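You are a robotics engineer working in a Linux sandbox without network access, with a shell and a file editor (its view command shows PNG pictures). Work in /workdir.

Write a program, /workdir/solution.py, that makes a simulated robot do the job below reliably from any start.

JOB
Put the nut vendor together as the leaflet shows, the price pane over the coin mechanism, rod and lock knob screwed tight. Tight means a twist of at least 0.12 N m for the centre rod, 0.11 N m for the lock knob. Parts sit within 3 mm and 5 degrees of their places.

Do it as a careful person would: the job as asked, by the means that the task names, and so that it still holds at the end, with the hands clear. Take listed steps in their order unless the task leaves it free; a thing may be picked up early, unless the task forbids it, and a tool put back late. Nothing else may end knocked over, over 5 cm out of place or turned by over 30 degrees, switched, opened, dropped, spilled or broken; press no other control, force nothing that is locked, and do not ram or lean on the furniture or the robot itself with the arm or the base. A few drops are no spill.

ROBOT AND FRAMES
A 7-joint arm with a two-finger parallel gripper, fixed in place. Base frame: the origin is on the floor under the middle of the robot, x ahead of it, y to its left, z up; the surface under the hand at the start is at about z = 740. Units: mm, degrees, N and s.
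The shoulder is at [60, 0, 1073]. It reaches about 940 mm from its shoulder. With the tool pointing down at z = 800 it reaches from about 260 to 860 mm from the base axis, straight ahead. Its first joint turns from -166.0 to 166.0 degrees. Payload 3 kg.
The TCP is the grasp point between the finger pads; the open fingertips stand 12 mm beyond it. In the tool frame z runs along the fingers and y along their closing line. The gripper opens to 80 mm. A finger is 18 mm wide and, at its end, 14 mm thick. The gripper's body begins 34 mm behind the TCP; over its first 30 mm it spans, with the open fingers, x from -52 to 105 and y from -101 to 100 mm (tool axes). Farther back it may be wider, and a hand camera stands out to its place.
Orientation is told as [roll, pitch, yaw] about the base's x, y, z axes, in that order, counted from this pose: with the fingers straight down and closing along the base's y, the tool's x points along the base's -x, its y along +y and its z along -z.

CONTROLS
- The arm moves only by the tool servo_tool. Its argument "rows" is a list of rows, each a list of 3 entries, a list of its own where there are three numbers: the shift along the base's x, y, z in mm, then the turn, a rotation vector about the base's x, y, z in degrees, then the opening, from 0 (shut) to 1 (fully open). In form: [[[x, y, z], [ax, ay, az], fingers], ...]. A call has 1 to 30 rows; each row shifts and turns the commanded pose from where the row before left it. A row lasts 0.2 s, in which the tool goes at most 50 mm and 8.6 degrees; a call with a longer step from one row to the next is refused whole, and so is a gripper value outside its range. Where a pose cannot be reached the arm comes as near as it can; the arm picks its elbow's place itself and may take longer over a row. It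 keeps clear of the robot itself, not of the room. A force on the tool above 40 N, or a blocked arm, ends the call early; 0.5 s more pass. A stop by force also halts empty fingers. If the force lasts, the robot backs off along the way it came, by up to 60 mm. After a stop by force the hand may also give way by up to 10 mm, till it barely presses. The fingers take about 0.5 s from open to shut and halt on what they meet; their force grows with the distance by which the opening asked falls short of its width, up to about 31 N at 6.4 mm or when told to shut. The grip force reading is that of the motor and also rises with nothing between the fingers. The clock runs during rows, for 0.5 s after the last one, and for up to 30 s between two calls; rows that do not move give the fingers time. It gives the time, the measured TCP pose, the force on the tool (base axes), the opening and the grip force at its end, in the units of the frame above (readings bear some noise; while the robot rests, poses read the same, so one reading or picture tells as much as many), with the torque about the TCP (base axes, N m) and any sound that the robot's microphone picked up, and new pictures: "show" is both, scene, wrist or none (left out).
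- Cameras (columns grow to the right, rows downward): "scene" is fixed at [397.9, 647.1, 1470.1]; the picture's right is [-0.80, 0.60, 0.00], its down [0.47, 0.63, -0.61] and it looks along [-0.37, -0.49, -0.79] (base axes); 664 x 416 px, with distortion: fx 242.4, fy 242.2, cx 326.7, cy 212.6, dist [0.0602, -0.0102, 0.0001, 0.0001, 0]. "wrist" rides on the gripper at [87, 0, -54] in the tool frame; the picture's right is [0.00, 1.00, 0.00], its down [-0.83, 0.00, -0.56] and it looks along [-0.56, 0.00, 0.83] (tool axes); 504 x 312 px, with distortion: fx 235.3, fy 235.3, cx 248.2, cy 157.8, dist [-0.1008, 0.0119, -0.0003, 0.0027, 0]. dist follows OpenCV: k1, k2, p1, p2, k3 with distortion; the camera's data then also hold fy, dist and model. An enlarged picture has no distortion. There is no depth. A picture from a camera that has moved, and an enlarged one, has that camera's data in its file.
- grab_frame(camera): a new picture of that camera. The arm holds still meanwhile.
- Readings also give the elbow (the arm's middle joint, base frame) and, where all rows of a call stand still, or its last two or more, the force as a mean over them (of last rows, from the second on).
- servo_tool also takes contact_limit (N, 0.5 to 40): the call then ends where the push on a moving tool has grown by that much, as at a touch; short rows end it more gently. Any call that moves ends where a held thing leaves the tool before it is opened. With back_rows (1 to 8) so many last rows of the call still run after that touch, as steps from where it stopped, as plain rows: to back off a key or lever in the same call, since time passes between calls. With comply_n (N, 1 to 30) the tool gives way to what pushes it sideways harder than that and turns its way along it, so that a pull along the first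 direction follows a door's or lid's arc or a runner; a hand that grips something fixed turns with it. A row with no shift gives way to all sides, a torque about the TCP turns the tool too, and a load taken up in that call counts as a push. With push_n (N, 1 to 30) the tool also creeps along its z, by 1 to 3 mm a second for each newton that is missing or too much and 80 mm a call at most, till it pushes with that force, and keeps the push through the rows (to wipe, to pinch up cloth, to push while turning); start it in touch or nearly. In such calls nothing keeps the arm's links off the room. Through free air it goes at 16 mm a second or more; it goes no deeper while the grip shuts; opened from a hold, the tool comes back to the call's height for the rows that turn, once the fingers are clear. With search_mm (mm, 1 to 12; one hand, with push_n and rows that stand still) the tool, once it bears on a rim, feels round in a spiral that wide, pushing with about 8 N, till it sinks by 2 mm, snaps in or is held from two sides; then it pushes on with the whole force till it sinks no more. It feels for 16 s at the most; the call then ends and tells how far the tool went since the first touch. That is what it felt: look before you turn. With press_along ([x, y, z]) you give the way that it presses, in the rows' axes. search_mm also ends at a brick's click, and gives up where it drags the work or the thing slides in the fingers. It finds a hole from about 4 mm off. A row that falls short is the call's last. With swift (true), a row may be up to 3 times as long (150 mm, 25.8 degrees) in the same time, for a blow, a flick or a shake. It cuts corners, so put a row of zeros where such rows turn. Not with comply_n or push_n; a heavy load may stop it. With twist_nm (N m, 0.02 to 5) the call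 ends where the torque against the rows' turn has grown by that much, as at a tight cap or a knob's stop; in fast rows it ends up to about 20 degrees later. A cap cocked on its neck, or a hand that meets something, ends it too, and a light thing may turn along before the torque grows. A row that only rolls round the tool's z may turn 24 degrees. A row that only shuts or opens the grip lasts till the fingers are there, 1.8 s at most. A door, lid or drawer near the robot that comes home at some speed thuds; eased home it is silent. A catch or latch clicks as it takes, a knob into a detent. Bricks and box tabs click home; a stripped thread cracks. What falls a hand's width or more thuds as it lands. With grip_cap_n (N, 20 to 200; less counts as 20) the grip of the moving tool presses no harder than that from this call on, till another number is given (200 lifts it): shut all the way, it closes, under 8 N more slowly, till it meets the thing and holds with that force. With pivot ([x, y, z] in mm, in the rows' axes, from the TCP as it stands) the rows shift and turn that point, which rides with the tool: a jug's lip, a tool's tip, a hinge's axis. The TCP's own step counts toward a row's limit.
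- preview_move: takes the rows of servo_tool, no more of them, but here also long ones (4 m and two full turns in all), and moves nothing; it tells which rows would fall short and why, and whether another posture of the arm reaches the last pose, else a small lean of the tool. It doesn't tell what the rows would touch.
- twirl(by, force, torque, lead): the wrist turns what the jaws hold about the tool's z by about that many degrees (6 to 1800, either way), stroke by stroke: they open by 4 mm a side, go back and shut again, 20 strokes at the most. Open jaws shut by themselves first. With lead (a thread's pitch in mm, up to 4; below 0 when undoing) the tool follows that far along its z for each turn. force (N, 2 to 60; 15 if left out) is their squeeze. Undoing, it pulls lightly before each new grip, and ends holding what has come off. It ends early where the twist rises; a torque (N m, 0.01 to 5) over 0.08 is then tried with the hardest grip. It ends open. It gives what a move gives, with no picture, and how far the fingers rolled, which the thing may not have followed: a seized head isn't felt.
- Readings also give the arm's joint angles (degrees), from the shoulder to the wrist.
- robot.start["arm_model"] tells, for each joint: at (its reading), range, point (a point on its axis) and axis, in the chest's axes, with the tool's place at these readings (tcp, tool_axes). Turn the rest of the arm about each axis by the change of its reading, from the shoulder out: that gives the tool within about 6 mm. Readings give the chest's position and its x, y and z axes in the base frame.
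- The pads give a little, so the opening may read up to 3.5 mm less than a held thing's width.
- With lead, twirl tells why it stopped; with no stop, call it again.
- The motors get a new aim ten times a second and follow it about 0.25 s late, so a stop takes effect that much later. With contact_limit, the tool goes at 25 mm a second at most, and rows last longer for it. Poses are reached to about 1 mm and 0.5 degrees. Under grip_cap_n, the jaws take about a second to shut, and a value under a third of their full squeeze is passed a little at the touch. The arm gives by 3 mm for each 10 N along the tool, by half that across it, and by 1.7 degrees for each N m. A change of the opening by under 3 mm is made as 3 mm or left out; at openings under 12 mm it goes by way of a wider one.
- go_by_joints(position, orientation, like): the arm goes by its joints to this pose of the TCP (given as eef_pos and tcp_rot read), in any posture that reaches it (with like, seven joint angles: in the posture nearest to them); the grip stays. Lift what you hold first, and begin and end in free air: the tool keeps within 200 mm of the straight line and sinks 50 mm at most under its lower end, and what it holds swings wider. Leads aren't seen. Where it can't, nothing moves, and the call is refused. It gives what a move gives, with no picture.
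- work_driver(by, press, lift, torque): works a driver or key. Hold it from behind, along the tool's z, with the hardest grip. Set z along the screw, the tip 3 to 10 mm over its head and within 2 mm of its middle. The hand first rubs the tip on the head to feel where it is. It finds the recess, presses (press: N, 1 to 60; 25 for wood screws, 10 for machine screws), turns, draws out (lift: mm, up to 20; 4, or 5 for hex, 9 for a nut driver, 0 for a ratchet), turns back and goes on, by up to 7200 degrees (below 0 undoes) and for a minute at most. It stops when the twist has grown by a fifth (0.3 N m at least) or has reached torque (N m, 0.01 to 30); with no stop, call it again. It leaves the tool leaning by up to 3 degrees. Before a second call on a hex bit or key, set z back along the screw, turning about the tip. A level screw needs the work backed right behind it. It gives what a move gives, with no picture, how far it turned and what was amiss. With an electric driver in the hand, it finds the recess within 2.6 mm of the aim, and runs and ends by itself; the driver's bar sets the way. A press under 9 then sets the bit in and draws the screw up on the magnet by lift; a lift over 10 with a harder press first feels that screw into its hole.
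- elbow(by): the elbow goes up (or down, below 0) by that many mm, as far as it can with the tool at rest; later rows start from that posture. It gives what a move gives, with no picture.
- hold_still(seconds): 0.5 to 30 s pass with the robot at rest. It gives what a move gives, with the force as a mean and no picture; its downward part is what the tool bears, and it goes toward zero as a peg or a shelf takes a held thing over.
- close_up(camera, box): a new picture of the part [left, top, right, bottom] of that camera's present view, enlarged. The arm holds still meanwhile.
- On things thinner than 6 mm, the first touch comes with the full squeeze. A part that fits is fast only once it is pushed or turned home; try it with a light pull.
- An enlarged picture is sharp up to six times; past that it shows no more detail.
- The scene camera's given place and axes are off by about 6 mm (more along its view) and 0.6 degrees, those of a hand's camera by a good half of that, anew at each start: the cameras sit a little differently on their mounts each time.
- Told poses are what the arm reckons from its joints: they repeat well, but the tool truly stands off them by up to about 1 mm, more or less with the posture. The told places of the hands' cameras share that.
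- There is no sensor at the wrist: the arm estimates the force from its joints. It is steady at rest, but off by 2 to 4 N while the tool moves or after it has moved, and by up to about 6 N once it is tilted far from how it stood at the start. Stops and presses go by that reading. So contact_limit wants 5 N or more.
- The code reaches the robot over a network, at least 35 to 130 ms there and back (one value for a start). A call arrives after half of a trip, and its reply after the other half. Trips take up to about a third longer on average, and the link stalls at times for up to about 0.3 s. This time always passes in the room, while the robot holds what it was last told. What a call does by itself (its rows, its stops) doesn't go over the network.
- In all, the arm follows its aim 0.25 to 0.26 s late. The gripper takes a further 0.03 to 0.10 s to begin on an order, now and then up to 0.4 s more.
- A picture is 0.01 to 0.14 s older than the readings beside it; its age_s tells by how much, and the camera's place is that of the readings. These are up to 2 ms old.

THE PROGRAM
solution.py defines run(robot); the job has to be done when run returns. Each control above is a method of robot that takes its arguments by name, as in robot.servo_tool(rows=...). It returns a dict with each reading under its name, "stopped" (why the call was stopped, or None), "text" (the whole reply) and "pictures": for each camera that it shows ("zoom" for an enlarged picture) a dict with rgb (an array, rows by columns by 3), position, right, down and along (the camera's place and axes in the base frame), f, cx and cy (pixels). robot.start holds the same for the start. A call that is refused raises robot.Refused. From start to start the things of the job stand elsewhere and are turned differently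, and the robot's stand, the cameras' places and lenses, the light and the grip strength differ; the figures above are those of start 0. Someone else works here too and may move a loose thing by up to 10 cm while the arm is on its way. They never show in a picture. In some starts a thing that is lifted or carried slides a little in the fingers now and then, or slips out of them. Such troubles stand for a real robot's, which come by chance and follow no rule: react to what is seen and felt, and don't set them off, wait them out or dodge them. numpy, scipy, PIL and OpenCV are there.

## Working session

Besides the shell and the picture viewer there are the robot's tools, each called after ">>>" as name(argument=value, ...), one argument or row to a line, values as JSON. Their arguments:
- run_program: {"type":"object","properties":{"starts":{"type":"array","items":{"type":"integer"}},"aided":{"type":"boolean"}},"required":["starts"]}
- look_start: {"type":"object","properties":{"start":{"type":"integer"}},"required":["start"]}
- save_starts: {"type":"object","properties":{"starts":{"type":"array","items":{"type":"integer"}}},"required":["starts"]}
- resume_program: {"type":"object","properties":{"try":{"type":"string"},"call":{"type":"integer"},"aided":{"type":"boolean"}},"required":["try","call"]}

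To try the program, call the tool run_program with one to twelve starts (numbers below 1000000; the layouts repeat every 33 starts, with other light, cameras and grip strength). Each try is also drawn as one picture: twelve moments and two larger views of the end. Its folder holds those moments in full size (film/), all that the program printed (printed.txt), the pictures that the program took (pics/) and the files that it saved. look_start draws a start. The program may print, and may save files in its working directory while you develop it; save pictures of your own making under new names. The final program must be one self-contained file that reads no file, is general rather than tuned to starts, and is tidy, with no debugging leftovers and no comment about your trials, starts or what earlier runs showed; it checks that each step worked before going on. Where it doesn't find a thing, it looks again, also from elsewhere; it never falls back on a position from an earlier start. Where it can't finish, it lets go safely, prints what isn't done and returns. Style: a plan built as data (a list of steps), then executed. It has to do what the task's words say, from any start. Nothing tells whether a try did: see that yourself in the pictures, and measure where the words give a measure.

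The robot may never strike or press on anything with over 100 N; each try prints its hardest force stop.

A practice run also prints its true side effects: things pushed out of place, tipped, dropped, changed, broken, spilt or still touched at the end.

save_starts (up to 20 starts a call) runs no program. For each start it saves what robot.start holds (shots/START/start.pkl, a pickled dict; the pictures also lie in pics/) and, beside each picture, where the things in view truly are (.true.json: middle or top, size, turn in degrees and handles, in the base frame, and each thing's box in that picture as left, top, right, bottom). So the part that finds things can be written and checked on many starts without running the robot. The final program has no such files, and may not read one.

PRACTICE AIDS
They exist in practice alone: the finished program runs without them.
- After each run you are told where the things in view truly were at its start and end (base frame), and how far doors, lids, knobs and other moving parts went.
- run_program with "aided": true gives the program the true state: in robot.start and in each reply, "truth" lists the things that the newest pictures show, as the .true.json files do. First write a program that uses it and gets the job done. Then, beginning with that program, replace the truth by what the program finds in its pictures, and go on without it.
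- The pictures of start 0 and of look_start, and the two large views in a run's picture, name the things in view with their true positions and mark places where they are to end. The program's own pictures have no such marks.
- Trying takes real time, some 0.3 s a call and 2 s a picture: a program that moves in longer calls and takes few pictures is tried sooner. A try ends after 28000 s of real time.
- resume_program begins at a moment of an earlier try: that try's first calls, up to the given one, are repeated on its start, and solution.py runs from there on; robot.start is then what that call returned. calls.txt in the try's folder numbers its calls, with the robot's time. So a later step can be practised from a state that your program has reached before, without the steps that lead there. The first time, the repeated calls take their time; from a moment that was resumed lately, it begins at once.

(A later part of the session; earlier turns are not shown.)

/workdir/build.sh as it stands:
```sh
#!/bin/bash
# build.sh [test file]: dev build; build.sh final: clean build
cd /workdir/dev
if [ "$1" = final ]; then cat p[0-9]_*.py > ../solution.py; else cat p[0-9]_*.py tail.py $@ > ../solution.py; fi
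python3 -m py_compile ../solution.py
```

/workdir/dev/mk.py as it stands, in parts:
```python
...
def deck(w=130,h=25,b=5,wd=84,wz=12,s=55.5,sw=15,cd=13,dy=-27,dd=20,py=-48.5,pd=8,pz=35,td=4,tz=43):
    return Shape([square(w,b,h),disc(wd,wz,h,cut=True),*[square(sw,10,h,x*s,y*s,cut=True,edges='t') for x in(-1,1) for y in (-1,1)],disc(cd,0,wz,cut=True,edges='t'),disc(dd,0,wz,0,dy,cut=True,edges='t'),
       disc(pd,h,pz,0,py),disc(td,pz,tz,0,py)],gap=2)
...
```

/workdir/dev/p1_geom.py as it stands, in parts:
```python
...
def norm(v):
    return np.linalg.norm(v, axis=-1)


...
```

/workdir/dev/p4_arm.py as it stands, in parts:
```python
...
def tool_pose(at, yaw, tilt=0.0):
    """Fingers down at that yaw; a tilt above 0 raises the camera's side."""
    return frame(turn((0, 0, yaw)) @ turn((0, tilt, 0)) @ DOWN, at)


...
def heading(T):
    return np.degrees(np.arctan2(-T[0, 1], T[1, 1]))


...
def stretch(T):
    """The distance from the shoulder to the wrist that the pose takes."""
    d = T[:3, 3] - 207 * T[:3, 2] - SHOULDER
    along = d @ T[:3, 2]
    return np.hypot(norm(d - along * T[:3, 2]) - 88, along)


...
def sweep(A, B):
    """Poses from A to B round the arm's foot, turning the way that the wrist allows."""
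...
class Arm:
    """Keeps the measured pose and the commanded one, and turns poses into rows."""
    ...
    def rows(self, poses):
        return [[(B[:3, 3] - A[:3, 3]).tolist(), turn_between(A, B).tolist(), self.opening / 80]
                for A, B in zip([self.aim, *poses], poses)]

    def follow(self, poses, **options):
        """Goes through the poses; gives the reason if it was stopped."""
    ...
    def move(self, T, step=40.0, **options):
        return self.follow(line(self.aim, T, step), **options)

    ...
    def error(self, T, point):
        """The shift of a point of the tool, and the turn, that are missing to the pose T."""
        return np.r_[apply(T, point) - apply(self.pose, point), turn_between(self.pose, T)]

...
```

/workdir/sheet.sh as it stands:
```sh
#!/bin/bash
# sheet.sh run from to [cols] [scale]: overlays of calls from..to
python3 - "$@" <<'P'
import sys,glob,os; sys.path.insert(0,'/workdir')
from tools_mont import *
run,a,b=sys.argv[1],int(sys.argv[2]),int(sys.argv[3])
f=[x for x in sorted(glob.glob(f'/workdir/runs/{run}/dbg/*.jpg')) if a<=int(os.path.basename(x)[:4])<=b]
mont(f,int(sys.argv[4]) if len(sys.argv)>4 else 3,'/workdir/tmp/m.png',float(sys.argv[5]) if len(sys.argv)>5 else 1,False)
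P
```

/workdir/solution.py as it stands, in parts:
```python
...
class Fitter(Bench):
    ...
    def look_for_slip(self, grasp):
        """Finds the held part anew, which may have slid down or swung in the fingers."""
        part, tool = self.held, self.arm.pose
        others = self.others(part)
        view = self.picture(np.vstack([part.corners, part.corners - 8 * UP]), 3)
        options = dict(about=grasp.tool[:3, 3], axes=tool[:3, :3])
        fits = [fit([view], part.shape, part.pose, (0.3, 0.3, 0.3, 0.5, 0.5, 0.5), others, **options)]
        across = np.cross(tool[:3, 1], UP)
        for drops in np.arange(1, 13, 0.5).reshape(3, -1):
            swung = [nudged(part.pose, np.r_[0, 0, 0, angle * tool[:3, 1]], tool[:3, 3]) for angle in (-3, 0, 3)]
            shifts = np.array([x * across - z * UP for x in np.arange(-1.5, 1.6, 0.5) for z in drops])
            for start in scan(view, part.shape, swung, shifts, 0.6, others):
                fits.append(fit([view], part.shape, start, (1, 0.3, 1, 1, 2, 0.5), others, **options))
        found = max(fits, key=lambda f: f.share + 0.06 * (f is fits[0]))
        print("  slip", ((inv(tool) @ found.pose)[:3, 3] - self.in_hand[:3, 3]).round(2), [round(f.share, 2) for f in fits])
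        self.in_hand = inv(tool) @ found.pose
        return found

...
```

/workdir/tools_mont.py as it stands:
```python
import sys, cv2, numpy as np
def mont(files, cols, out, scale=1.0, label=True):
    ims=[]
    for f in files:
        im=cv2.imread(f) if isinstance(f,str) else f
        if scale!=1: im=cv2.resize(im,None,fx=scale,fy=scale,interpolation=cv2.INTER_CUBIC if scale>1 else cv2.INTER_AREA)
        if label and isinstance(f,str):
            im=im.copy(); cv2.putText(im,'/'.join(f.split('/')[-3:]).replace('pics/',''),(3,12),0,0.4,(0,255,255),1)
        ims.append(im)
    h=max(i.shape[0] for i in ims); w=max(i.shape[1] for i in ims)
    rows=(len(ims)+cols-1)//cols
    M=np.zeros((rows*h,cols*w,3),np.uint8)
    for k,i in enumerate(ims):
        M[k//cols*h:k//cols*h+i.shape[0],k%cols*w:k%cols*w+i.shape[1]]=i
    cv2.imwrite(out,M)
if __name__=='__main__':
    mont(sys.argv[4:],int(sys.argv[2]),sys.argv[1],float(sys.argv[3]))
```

>>> resume_program(
  try="014_start3",
  call=91,
  aided=true,
)

```text
start 3: the program ran to its end; ended at 445 s after 132 calls; force stops 1, the hardest at 40 N; side effects: none; picture: runs/016_start3/film.png
truly, at the start (base frame, mm): coin drawer middle [550.0, 66.0, 775.0], turned 151.0 degrees; coin mechanism middle [444.0, 221.0, 762.0], turned 15.0 degrees; hopper deck middle [408.0, 525.0, 761.0], turned -39.0 degrees; portion wheel middle [343.0, 383.0, 752.0], turned -45.0 degrees; portion sleeve middle [118.0, 498.0, 750.0], turned 170.0 degrees; portion sleeve middle [383.0, 316.0, 750.0], turned 134.0 degrees; portion sleeve middle [72.0, 561.0, 750.0], turned 107.0 degrees; chute cover middle [231.0, 417.0, 750.0], turned 114.0 degrees; corner post middle [872.0, 157.0, 800.0], turned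 -74.0 degrees; corner post middle [887.0, 103.0, 800.0], turned -74.0 degrees; corner post middle [920.0, 171.0, 800.0], turned -74.0 degrees; corner post middle [935.0, 118.0, 800.0], turned -74.0 degrees; clear pane middle [766.0, 311.0, 791.0], turned -34.0 degrees; clear pane middle [746.0, 281.0, 791.0], turned -34.0 degrees; clear pane middle [726.0, 251.0, 791.0], turned -34.0 degrees; price pane middle [706.0, 221.0, 791.0], turned -34.0 degrees
truly, at the end (base frame, mm): hopper deck middle [531.0, 332.0, 840.0], turned -45.0 degrees; portion wheel middle [531.0, 332.0, 841.0], turned -45.0 degrees; portion sleeve middle [537.0, 307.0, 841.0], turned -166.0 degrees; portion sleeve middle [506.0, 339.0, 841.0], turned -86.0 degrees; portion sleeve middle [549.0, 350.0, 841.0], turned 51.0 degrees; chute cover middle [517.0, 319.0, 863.0], turned -45.0 degrees; corner post middle [872.0, 157.0, 800.0], turned -74.0 degrees; corner post middle [887.0, 103.0, 800.0], turned -74.0 degrees; corner post middle [920.0, 171.0, 800.0], turned -74.0 degrees; corner post middle [935.0, 118.0, 800.0], turned -74.0 degrees; clear pane middle [766.0, 311.0, 791.0], turned -34.0 degrees; clear pane middle [746.0, 281.0, 791.0], turned -34.0 degrees; clear pane middle [726.0, 251.0, 791.0], turned -34.0 degrees; price pane middle [706.0, 221.0, 791.0], turned -34.0 degrees; vendor lid middle [240.0, 620.0, 751.0], turned 70.0 degrees; centre rod middle [530.0, 332.0, 914.0], turned 1.0 degrees
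d [ 0.15 -0.05 -0.19] [ 0.1 -0.   0.2]
  width 3.3 34.3 missed [-0.2  0.1 -0.5] [-1.1  0.4  0.8]
    190 look_in_hand COVER 0.73/268 at [214.2 409.2 739.5] 114.5 d [ 0.5  -0.52 -0.09] [ 0.1 -0.1  0.4]
  lifted [-1.5 -0.8 -0.9] 3.8
  slip [-0.57 -0.97  2.09] [np.float64(0.46), np.float64(0.56), np.float64(0.3), np.float64(0.27)]
    193 slip COVER 0.56/229 at [531.9 332.3 888.3] -45.4 d [ 1.08 -0.27 -2.1 ] [-0.3  0.1 -0.6]
    194 set_down DECK 0.88/533 at [532.5 333.  817.6] -44.8 d [0.44 0.   0.07] [-0.  -0.   0.3]
  landed [ 0.33 -0.01  0.15  0.04  0.05  0.17] [-0.3 -0.1  1.1]
  lowered False [-0.63  0.11 -1.35 -0.04 -0.05 -0.17] [-0.2 -1.3  3. ]
    205 set_down COVER 0.85/394 at [531.4 332.9 854. ] -44.5 d [-1.07 -0.11  1.49] [-0.3  0.5  0.3]
STEP 8 centre rod after call 205 clock 353 real 225
  grasp 3.5 (0, 0, 80) tilt 8 twist -7 -5 early 0
    207 recheck ROD 0.89/251 at [830.8 115.7 744.9] -82.3 d [-2.13 -0.01 -0.27] [ 0.1  0.  -8.7]
  width 15.1 34.0 missed [-0.4  0.2 -0.1] [-0.6 -0.8  2.2]
    210 look_in_hand ROD 0.73/180 at [832.5 115.8 744.6] -82.2 d [1.82 0.17 0.04] [ 0.1 -0.3 -0.1]
  lifted [-1.7  0.1 -0.9] 15.1
  slip [-0.67 -0.26  0.02] [np.float64(0.8), np.float64(0.79), np.float64(0.63), np.float64(0.64)]
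    213 slip ROD 0.80/226 at [532.  332.5 890.4] -45.0 d [0.71 0.11 0.08] [ 0.2 -0.3 -0. ]
    214 set_down BODY 0.94/95 at [532.1 332.6 740.4] -45.1 d [-0.08 -0.13  0.01] [-0.1  0.  -0. ]
  landed [ 0.04 -0.03 -0.24 -0.08 -0.29 -0.05] [-0.6 -1.5 -0.1]
   #218 stop: stopped in row 6: the force on the tool changed by as much as was asked; the commanded pose now lies on the row's line, as far along as the tool got
  lowered True [-0.77 -0.09  7.44 -0.01  0.24  0.04] [-1.3 -1.3  0.4]
clock: 438.9
eef_pos: [530.5, 332.5, 942.7]
tcp_rot: [4.6, 4.7, -101.1]
force: [-1.0, -1.2, -0.9]
mean force: [-0.83, -1.05, -0.74]
moment: [0.18, -0.15, -0.01]
width: 25.5
finger_force: 0.0
joint angles: [89.6, 20.4, -55.1, 124.8, 26.3, 39.4, 118.6]
elbow: [129.0, 153.9, 1353.1]
chest position: [-0.1, -0.0, 1073.1]
chest axes: [[1.0, 0.0, 0.0], [0.0, 1.0, 0.0], [0.0, 0.0, 1.0]]
stops so far: 1, the hardest at 40 N
fingers rolled: 1030.0
strokes: 7
  screwed [   7.68   13.24    8.31   13.68    8.73 -130.29] [-1.  -1.2 -0.9]
    222 set_down ROD 0.72/262 at [531.7 333.5 854.6] -45.2 d [-0.49  0.74 -0.58] [ 0.6 -0.1 -0. ]
STEP 9 post after call 222 clock 442 real 367
  grasp 7.7 (0, 0, 107) tilt 22 twist 6 5 early 0
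TROUBLE the arm did not get to its goal: None
```

```bash
cd /workdir; sed -i 's/\[round(f.share, 2) for f in fits\]/np.round([f.share for f in fits], 2)/' dev/p7_job.py; cut -c1-150 runs/016_start3/printed.txt | head -75; ./sheet.sh 016_start3 0 160 4 0.9
```

```text
STEP 2 deck after call 92 clock 0 real 29
  grasp 2.0 (-53, 0, 24.5) tilt 0 twist -10 5 early 0
    94 recheck DECK 0.91/653 at [409.4 525.3 739.6] -38.9 d [1.26 0.48 0.07] [ 0.  0. -0.]
  width 23.7 34.1 missed [-0.4  0.  -0.6] [-0.3 -0.3 -0.5]
    97 look_in_hand DECK 0.89/448 at [409.8 525.1 739.5] -38.6 d [ 0.36 -0.17 -0.17] [-0.3  0.3  0.4]
  lifted [-1.  -0.9 -1.5] 23.7
  slip [-0.09 -0.51 -0.28] [np.float64(0.88), np.float64(0.88), np.float64(0.48), np.float64(0.27)]
    100 slip DECK 0.88/445 at [531.8 333.  889.3] -44.8 d [ 0.42 -0.3   0.28] [-0.2  0.1  0. ]
    101 set_down BODY 0.92/172 at [532.2 332.7 740.4] -45.1 d [ 0.72 -0.04  0.25] [-0.1  0.  -0.2]
  landed [-0.32 -0.08  0.03 -0.04  0.05 -0.23] [-1.7 -0.9 -0.3]
  lowered False [-0.33  0.58 -0.53 -0.03  0.16  0.13] [-2.4 -0.7  3.9]
   #111 stop: stopped in row 1: the force on the tool passed its limit at 40 N (the readings are from after the stop); the commanded pose is now the m
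    112 set_down DECK 0.91/423 at [532.2 333.5 817.7] -45.0 d [ 0.02  0.75 -0.34] [0.  0.1 0.1]
STEP 3 wheel after call 112 clock 202 real 63
  grasp 1.6 (0, 0, 27) tilt 0 twist -38 -20 early 0
    114 recheck WHEEL 0.97/478 at [345.2 383.8 739.1] 75.0 d [ 1.58  0.16 -0.08] [ 0.  -0.  -0.1]
  width 20.5 34.3 missed [-0.3 -0.3  0.4] [0.  1.1 1.6]
    117 look_in_hand WHEEL 0.91/362 at [345.3 383.9 739.3] 74.9 d [-0.03 -0.15  0.23] [-0.1  0.2 -0.1]
  lifted [-3.1 -1.  -1.9] 20.5
  slip [-0.23 -0.01 -0.31] [np.float64(0.85), np.float64(0.85), np.float64(0.4), np.float64(0.39)]
    120 slip WHEEL 0.85/358 at [532.4 332.7 891.2] 74.8 d [0.22 0.05 0.31] [-0.1 -0.1 -0. ]
    121 set_down DECK 0.93/512 at [532.1 333.  817.5] -45.1 d [-0.15  0.25 -0.55] [0. 0. 0.]
  landed [-0.11 -0.01  0.05 -0.2  -0.15  0.07] [-0.4 -1.4 -0.8]
   #124 stop: stopped in row 19: the force on the tool changed by as much as was asked; the commanded pose now lies on the row's line, as far along as
  lowered True [ 0.23  0.01  0.25  0.01  0.1  -0.17] [-0.4 -0.1  1.6]
    127 set_down WHEEL 0.96/387 at [532.7 332.8 827.9] 74.2 d [ 0.61 -0.17 -0.46] [ 0.1 -0.3 -0.7]
STEP 4 sleeve after call 127 clock 227 real 93
  grasp 6.3 (0, 0, 26.5) tilt 8 twist -24 128 early 0
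    129 recheck SLEEVE 0.97/252 at [384.3 316.1 740.4] 52.8 d [ 1.39 -0.06  0.29] [ 0.  -0.   2.9]
  width 24.9 34.5 missed [ 0.3 -0.3  0.6] [ 0.1 -1.2  0.1]
    132 look_in_hand SLEEVE 0.88/222 at [384.3 316.5 740.2] 53.1 d [ 0.08  0.18 -0.23] [-0.1  0.   0.1]
  lifted [-1.2  0.1 -1.3] 24.9
  slip [ 0.78 -0.35 -0.03] [np.float64(0.91), np.float64(0.91), np.float64(0.32), np.float64(0.23)]
    135 slip SLEEVE 0.91/224 at [506.7 339.8 863.6] -164.8 d [ 0.84  0.14 -0.08] [ 0.  -0.1  0. ]
    136 set_down WHEEL 0.94/321 at [530.6 332.5 828.2] 74.1 d [-1.45 -0.48 -0.19] [ 0.1 -0.  -0.8]
  landed [0.16 0.03 0.29 0.03 0.17 0.17] [-1.  -0.9  0.8]
  lowered False [ 0.64 -0.33  0.21 -0.03 -0.17 -0.17] [-2.2 -0.8  4.8]
    144 set_down SLEEVE 0.95/176 at [506.5 339.3 830.6] -165.8 d [ 1.28 -0.43  0.66] [0.  0.2 0. ]
STEP 5 sleeve after call 144 clock 254 real 127
  grasp 4.4 (0, 0, 26.5) tilt 8 twist -3 71 early 0
    146 recheck SLEEVE 0.93/242 at [118.7 499.  740. ] 50.5 d [ 0.58  0.84 -0.02] [ 0.  -0.   0.5]
  width 25.8 34.1 missed [-0.3  0.4 -0. ] [-0.4  0.2  1.9]
    149 look_in_hand SLEEVE 0.90/231 at [119.7 498.8 739.7] 50.7 d [ 0.53 -0.03 -0.13] [-0.1  0.1  0.1]
  lifted [-2.8 -1.  -1.7] 25.8
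  slip [-0.24  0.16  0.98] [np.float64(0.9), np.float64(0.9), np.float64(0.35), np.float64(0.37)]
    152 slip SLEEVE 0.90/231 at [536.2 306.5 862.8] 74.1 d [-0.19  0.07 -1.  ] [ 0.3  0.1 -0. ]
    153 set_down WHEEL 0.84/128 at [531.4 333.  827.9] 74.6 d [ 0.84  0.55 -0.25] [-0.  -0.   0.5]
  landed [0.09 0.26 0.5  0.2  0.05 0.04] [-0.2 -1.4  1. ]
  lowered False [ 0.41 -0.26 -0.7  -0.2  -0.05  0.06] [-0.5 -0.3  2.7]
    164 set_down SLEEVE 0.86/169 at [538.2 307.6 829.6] 74.6 d [0.06 0.1  0.04] [0.5 0.2 0. ]
STEP 6 sleeve after call 164 clock 285 real 162
  grasp 4.6 (0, 0, 26.5) tilt 0 twist -4 -6 early 1
    166 recheck SLEEVE 0.92/251 at [ 73.1 562.5 740. ] 40.0 d [-0.33  0.99  0.03] [ 0. -0.  0.]
  width 26.0 33.9 missed [-0.3  0.1 -0.2] [-1.2 -1.6  1.4]
    169 look_in_hand SLEEVE 0.89/229 at [ 73.5 562.4 739.9] 39.7 d [ 0.59 -0.09 -0.26] [-0.2 -0.3 -0. ]
  lifted [ 0.4 -0.9 -1.8] 26.0
  slip [-0.52 -0.07  0.21] [np.float64(0.91), np.float64(0.92), np.float64(0.31), np.float64(0.3)]
    172 slip SLEEVE 0.91/233 at [550.  351.8 863.2] -15.1 d [ 0.48  0.2  -0.21] [0.1 0.1 0. ]
    173 set_down WHEEL 0.91/265 at [532.4 332.2 828.3] 74.6 d [ 0.98 -0.84  0.38] [ 0.  -0.1 -0. ]
  landed [ 0.   -0.06 -0.4  -0.39  0.05  0.3 ] [-1.3 -0.2  1.2]
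  lowered False [-0.2  -0.34  1.4   0.39 -0.05 -0.3 ] [-0.8  0.3  2.3]
    184 set_down SLEEVE 0.94/158 at [550.8 350.8 830. ] -15.4 d [-0.36  0.07 -0.12] [ 0.1 -0.3  0. ]
STEP 7 chute cover after call 184 clock 318 real 192
  grasp 2.7 (0, -28, 17) tilt 0 twist 137 10 early 0
    187 recheck COVER 0.89/413 at [213.8 409.5 739.4] 114.2 d [ 0.15 -0.05 -0.19] [ 0.1 -0.   0.2]
  width 3.3 34.3 missed [-0.2  0.1 -0.5] [-1.1  0.4  0.8]
    190 look_in_hand COVER 0.73/268 at [214.2 409.2 739.5] 114.5 d [ 0.5  -0.52 -0.09] [ 0.1 -0.1  0.4]
  lifted [-1.5 -0.8 -0.9] 3.8
  slip [-0.57 -0.97  2.09] [np.float64(0.46), np.float64(0.56), np.float64(0.3), np.float64(0.27)]
    193 slip COVER 0.56/229 at [531.9 332.3 888.3] -45.4 d [ 1.08 -0.27 -2.1 ] [-0.3  0.1 -0.6]
    194 set_down DECK 0.88/533 at [532.5 333.  817.6] -44.8 d [0.44 0.   0.07] [-0.  -0.   0.3]
  landed [ 0.33 -0.01  0.15  0.04  0.05  0.17] [-0.3 -0.1  1.1]
  lowered False [-0.63  0.11 -1.35 -0.04 -0.05 -0.17] [-0.2 -1.3  3. ]
    205 set_down COVER 0.85/394 at [531.4 332.9 854. ] -44.5 d [-1.07 -0.11  1.49] [-0.3  0.5  0.3]
STEP 8 centre rod after call 205 clock 353 real 225
```

View /workdir/tmp/m.png

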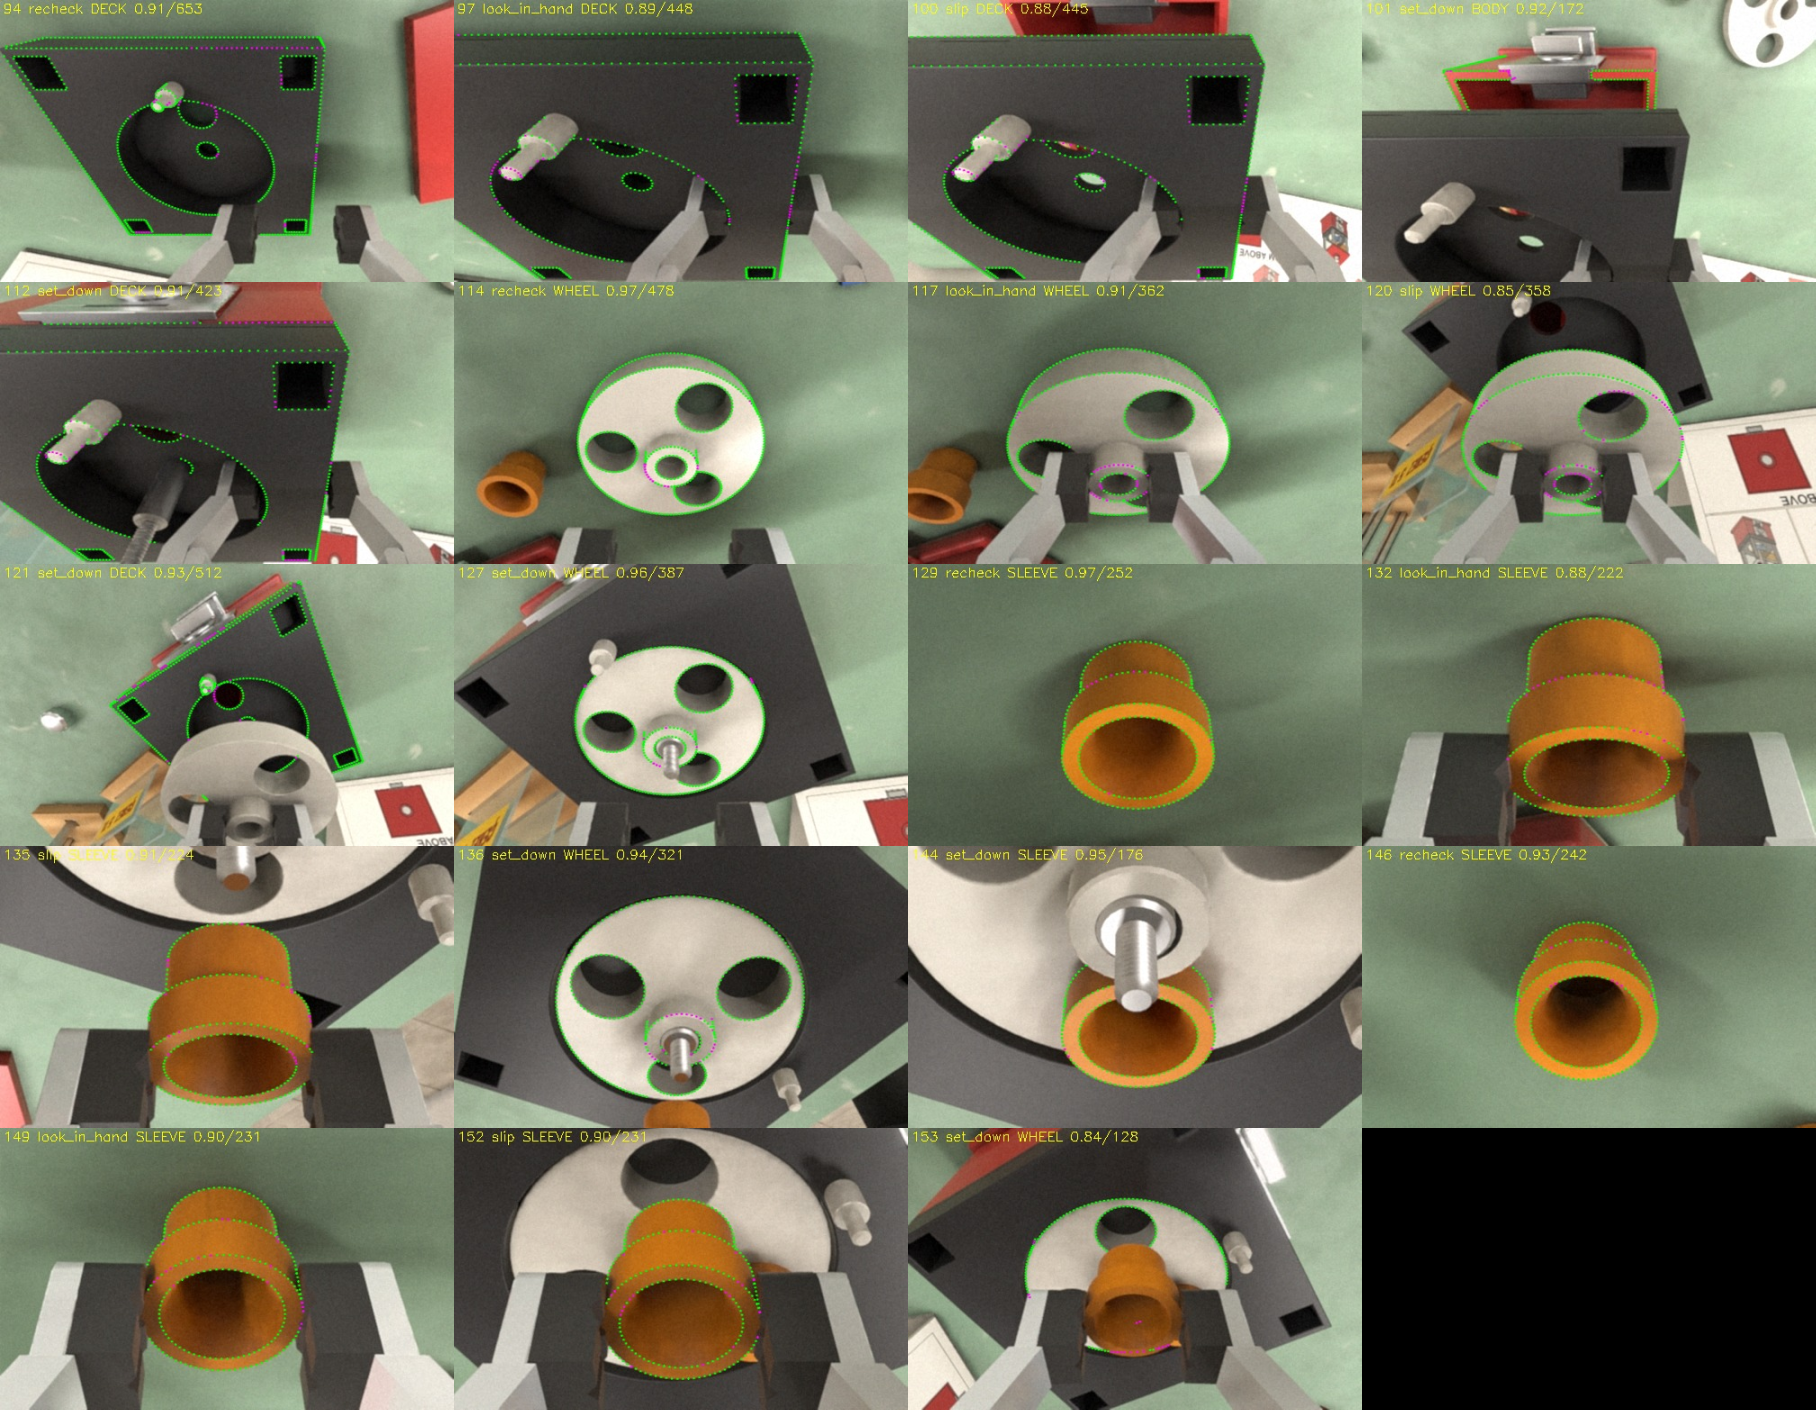

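```bash
cd /workdir; ./sheet.sh 016_start3 185 300 4 0.9; tail -22 runs/016_start3/calls.txt | head -20 | tr '\n' ';'; sed -n 102,113p runs/016_start3/calls.txt | tr '\n' ';'; grep -A6 'fingers rolled' runs/016_start3/printed.txt | cut -c1-300
```

```text
202 349.9 s servo_tool;203 350.8 s servo_tool;204 353.0 s servo_tool;205 353.1 s close_up;206 357.8 s servo_tool;207 357.9 s close_up;208 360.6 s servo_tool;209 361.6 s servo_tool;210 361.7 s close_up;211 363.8 s servo_tool;212 367.8 s servo_tool;213 367.9 s close_up;214 368.2 s close_up;215 369.5 s servo_tool;216 370.7 s servo_tool;217 371.9 s servo_tool;218 373.6 s servo_tool;219 438.9 s twirl;220 440.1 s servo_tool;221 442.4 s servo_tool;102 188.2 s servo_tool;103 189.4 s servo_tool;104 190.6 s servo_tool;105 191.8 s servo_tool;106 193.0 s servo_tool;107 194.2 s servo_tool;108 195.4 s servo_tool;109 200.6 s servo_tool;110 201.6 s servo_tool;111 202.4 s servo_tool;112 202.6 s close_up;113 206.2 s servo_tool;fingers rolled: 1030.0
strokes: 7
  screwed [   7.68   13.24    8.31   13.68    8.73 -130.29] [-1.  -1.2 -0.9]
    222 set_down ROD 0.72/262 at [531.7 333.5 854.6] -45.2 d [-0.49  0.74 -0.58] [ 0.6 -0.1 -0. ]
STEP 9 post after call 222 clock 442 real 367
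  grasp 7.7 (0, 0, 107) tilt 22 twist 6 5 early 0
TROUBLE the arm did not get to its goal: None
```

View /workdir/tmp/m.png

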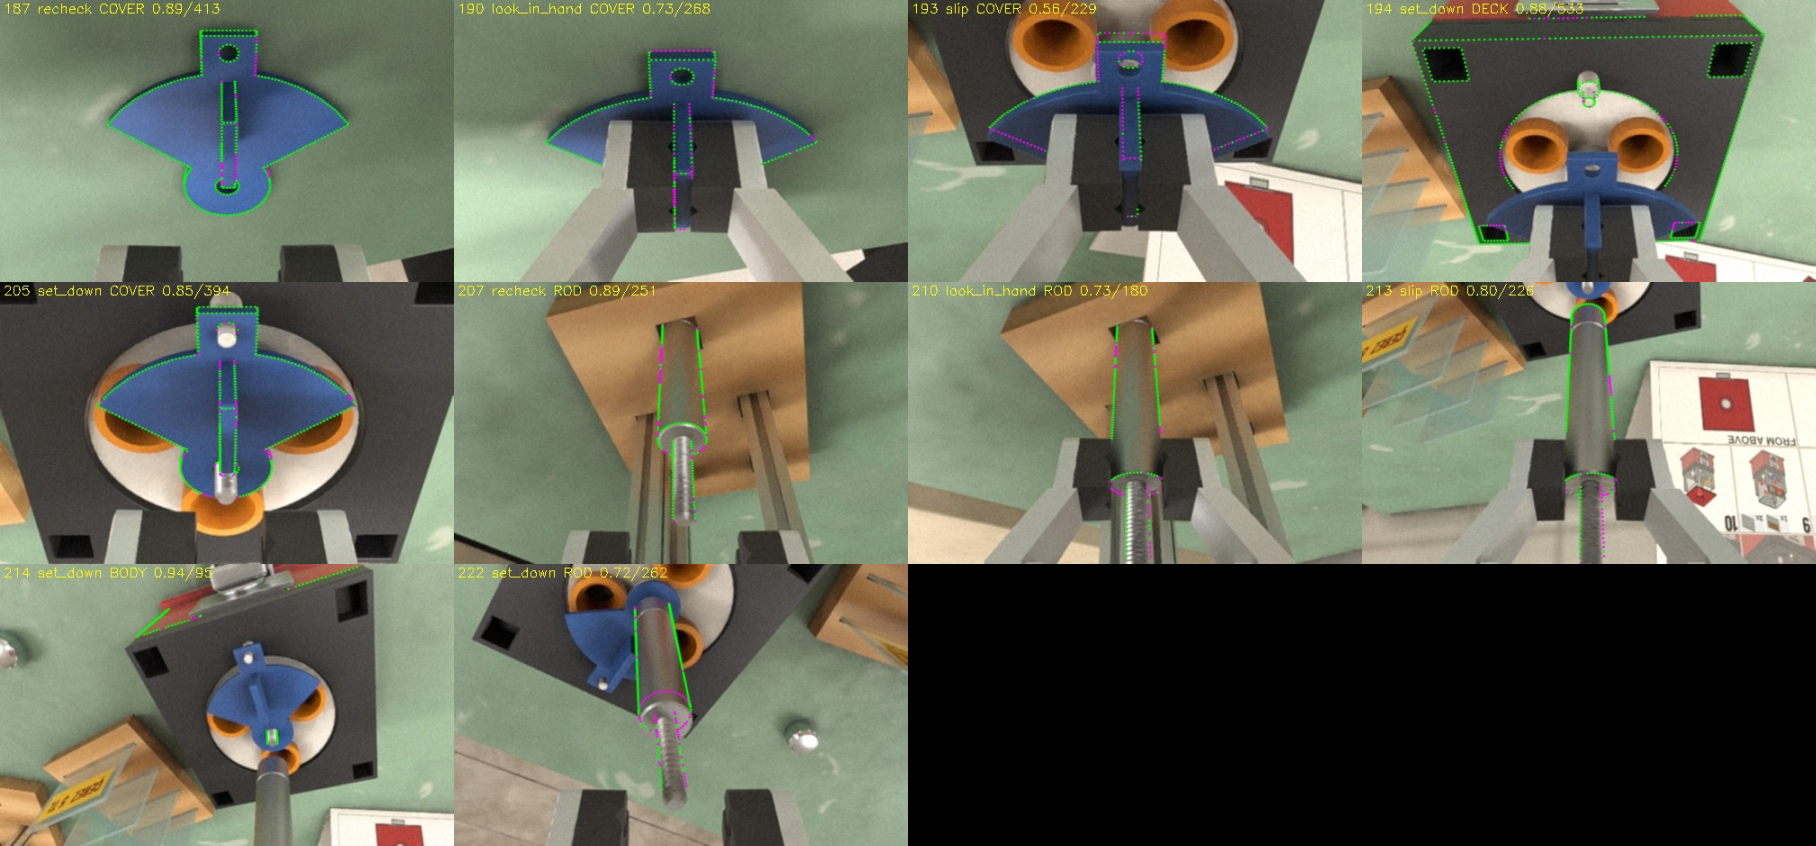

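```bash
cd /workdir
cat > dev/t_x.py <<'E'
def run(robot):
    a=Arm(robot); B=-45
    def P(r,z,tw,tilt): return tool_pose((60+r*np.cos(np.radians(B)),r*np.sin(np.radians(B)),z),B+tw,tilt)
    a.follow(sweep(a.aim,P(500,1100,0,0)))
    for z,tw,tilt in ((850,0,0),(850,0,-22),(900,6,-22),(1000,6,-22),(760,0,-15),(850,180,22),(850,40,-25),(850,140,25),(780,90,0)):
        a.follow(sweep(a.aim,P(650,z,tw,tilt))); out=[]
        for S in (690,700,706,712,716):
            r=600
            while stretch(P(r,z,tw,tilt))<S: r+=0.5
            T=P(r,z,tw,tilt); pv=robot.preview_move(rows=a.rows([T])); s=a.move(T); e=a.error(T,(0,0,0))
            out.append(f"{S}:r{r:.0f} {'S' if 'would fall short' in pv else '-'} e{norm(e[:3]):.1f}/{norm(e[3:]):.1f} q4={a.reply['joint angles'][3]:.0f}")
        print(z,tw,tilt,' | '.join(out),a.reply['joint angles'])
        a.follow(sweep(a.aim,P(650,z,tw,tilt)))
    for r in (300,500,750):
      for tws in ((-90,-100,-110,-118),(180,190,200,207)):
        out=[]
        for tw in tws:
            T=P(r,850,tw,0); a.aim=a.pose; yaw0=heading(a.aim)
            L=sweep(a.aim,T); a.follow(L); e=a.error(T,(0,0,0)); q=a.reply['joint angles']
            out.append(f"{tw}: e{norm(e[:3]):.1f}/{norm(e[3:]):.1f} q3={q[2]:.0f} q5={q[4]:.0f} q7={q[6]:.0f}")
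        print(r,' | '.join(out))
E
./build.sh t_x.py
```

```text
(no output)
```

>>> run_program(
  starts=[3],
  aided=true,
)

```text
start 3: the program ran to its end; ended at 168 s after 138 calls; force stops 0; side effects: none; picture: runs/017_start3/film.png
truly, at the start (base frame, mm): coin drawer middle [550.0, 66.0, 775.0], turned 151.0 degrees; coin mechanism middle [444.0, 221.0, 762.0], turned 15.0 degrees; hopper deck middle [408.0, 525.0, 761.0], turned -39.0 degrees; portion wheel middle [343.0, 383.0, 752.0], turned -45.0 degrees; portion sleeve middle [118.0, 498.0, 750.0], turned 170.0 degrees; portion sleeve middle [383.0, 316.0, 750.0], turned 134.0 degrees; portion sleeve middle [72.0, 561.0, 750.0], turned 107.0 degrees; chute cover middle [231.0, 417.0, 750.0], turned 114.0 degrees; corner post middle [872.0, 157.0, 800.0], turned -74.0 degrees; corner post middle [887.0, 103.0, 800.0], turned -74.0 degrees; corner post middle [920.0, 171.0, 800.0], turned -74.0 degrees; corner post middle [935.0, 118.0, 800.0], turned -74.0 degrees; clear pane middle [766.0, 311.0, 791.0], turned -34.0 degrees; clear pane middle [746.0, 281.0, 791.0], turned -34.0 degrees; clear pane middle [726.0, 251.0, 791.0], turned -34.0 degrees; price pane middle [706.0, 221.0, 791.0], turned -34.0 degrees
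truly, at the end (base frame, mm): coin drawer middle [550.0, 66.0, 775.0], turned 151.0 degrees; coin mechanism middle [444.0, 221.0, 762.0], turned 15.0 degrees; hopper deck middle [408.0, 525.0, 761.0], turned -39.0 degrees; portion wheel middle [343.0, 383.0, 752.0], turned -45.0 degrees; portion sleeve middle [118.0, 498.0, 750.0], turned 170.0 degrees; portion sleeve middle [383.0, 316.0, 750.0], turned 134.0 degrees; portion sleeve middle [72.0, 561.0, 750.0], turned 107.0 degrees; chute cover middle [231.0, 417.0, 750.0], turned 114.0 degrees; corner post middle [872.0, 157.0, 800.0], turned -74.0 degrees; corner post middle [887.0, 103.0, 800.0], turned -74.0 degrees; corner post middle [920.0, 171.0, 800.0], turned -74.0 degrees; corner post middle [935.0, 118.0, 800.0], turned -74.0 degrees; clear pane middle [766.0, 311.0, 791.0], turned -34.0 degrees; clear pane middle [746.0, 281.0, 791.0], turned -34.0 degrees; clear pane middle [726.0, 251.0, 791.0], turned -34.0 degrees; price pane middle [706.0, 221.0, 791.0], turned -34.0 degrees
5, 74.9, -7.0]
850 0 -22 690:r846 - e1.2/0.3 q4=57 | 700:r856 - e0.2/0.2 q4=52 | 706:r862 - e1.3/0.1 q4=46 | 712:r868 - e0.5/0.2 q4=41 | 716:r872 - e1.1/0.1 q4=34 [-34.9, 78.4, -29.0, 34.5, 33.6, 49.5, -8.6]
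900 6 -22 690:r849 - e1.0/0.3 q4=58 | 700:r859 - e0.8/0.0 q4=52 | 706:r865 - e1.0/0.0 q4=47 | 712:r871 - e0.9/0.1 q4=41 | 716:r875 - e0.3/0.1 q4=36 [-35.1, 73.8, -28.9, 35.7, 34.8, 53.3, -15.7]
1000 6 -22 690:r844 - e0.5/0.1 q4=58 | 700:r854 - e1.0/0.1 q4=52 | 706:r860 - e1.0/0.1 q4=47 | 712:r866 - e0.4/0.2 q4=41 | 716:r870 - e0.8/0.0 q4=35 [-35.1, 66.3, -30.0, 34.8, 32.8, 61.5, -14.4]
760 0 -15 690:r816 - e0.4/0.3 q4=57 | 700:r826 - e1.2/0.1 q4=51 | 706:r832 - e1.3/0.1 q4=47 | 712:r838 - e1.6/0.1 q4=40 | 716:r842 - e1.2/0.2 q4=34 [-34.6, 84.9, -30.4, 33.6, 35.8, 51.6, -8.7]
850 180 22 690:r846 - e1.8/0.2 q4=60 | 700:r856 - e1.6/0.2 q4=53 | 706:r862 - e2.4/0.2 q4=49 | 712:r868 - e2.3/0.2 q4=43 | 716:r872 - e2.3/0.2 q4=37 [-46.4, 74.6, 3.8, 37.3, -4.8, 46.2, -178.5]
850 40 -25 690:r836 - e1.4/0.2 q4=57 | 700:r846 - e1.8/0.1 q4=51 | 706:r852 - e1.7/0.2 q4=47 | 712:r858 - e1.9/0.1 q4=41 | 716:r862 - e2.5/0.2 q4=36 [-42.5, 75.3, -14.2, 35.8, 37.0, 54.2, -57.0]
850 140 25 690:r836 - e1.3/0.4 q4=59 | 700:r846 - e1.9/0.3 q4=52 | 706:r852 - e2.6/0.3 q4=48 | 712:r858 - e2.1/0.3 q4=42 | 716:r862 - e2.2/0.3 q4=35 [-37.3, 76.1, -14.1, 34.8, -5.6, 52.1, -130.7]
780 90 0 690:r773 - e1.0/0.2 q4=58 | 700:r783 - e1.8/0.1 q4=52 | 706:r789 - e2.1/0.1 q4=48 | 712:r795 - e2.2/0.1 q4=42 | 716:r799 - e1.2/0.1 q4=36 [-40.2, 77.5, -13.0, 36.2, 13.8, 67.3, -93.5]
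300 -90: e1.3/0.2 q3=-112 q5=50 q7=57 | -100: e0.6/0.4 q3=-110 q5=51 q7=67 | -110: e0.9/0.4 q3=-109 q5=53 q7=74 | -118: e0.8/0.1 q3=-107 q5=54 q7=82
300 180: e0.8/0.1 q3=-142 q5=26 q7=-197 | 190: e0.7/0.2 q3=-143 q5=25 q7=-206 | 200: e0.6/0.1 q3=-160 q5=13 q7=-208 | 207: e1.9/3.6 q3=-162 q5=10 q7=-210
500 -90: e1.7/0.2 q3=-147 q5=-20 q7=104 | -100: e0.8/0.2 q3=-148 q5=-19 q7=113 | -110: e0.3/0.1 q3=-158 q5=-12 q7=119 | -118: e0.9/4.4 q3=-164 q5=-7 q7=118
500 180: e0.9/0.3 q3=-108 q5=-64 q7=-139 | 190: e0.5/0.3 q3=-107 q5=-65 q7=-147 | 200: e0.6/0.1 q3=-107 q5=-66 q7=-157 | 207: e1.0/0.4 q3=-106 q5=-67 q7=-164
750 -90: e2.5/0.5 q3=-147 q5=-32 q7=105 | -100: e0.4/0.1 q3=-148 q5=-31 q7=114 | -110: e0.6/0.2 q3=-160 q5=-19 q7=119 | -118: e1.8/6.1 q3=-163 q5=-15 q7=119
750 180: e1.9/0.5 q3=-116 q5=-64 q7=-155 | 190: e0.1/0.4 q3=-115 q5=-65 q7=-165 | 200: e0.9/0.5 q3=-114 q5=-66 q7=-176 | 207: e0.7/0.3 q3=-113 q5=-66 q7=-182
```

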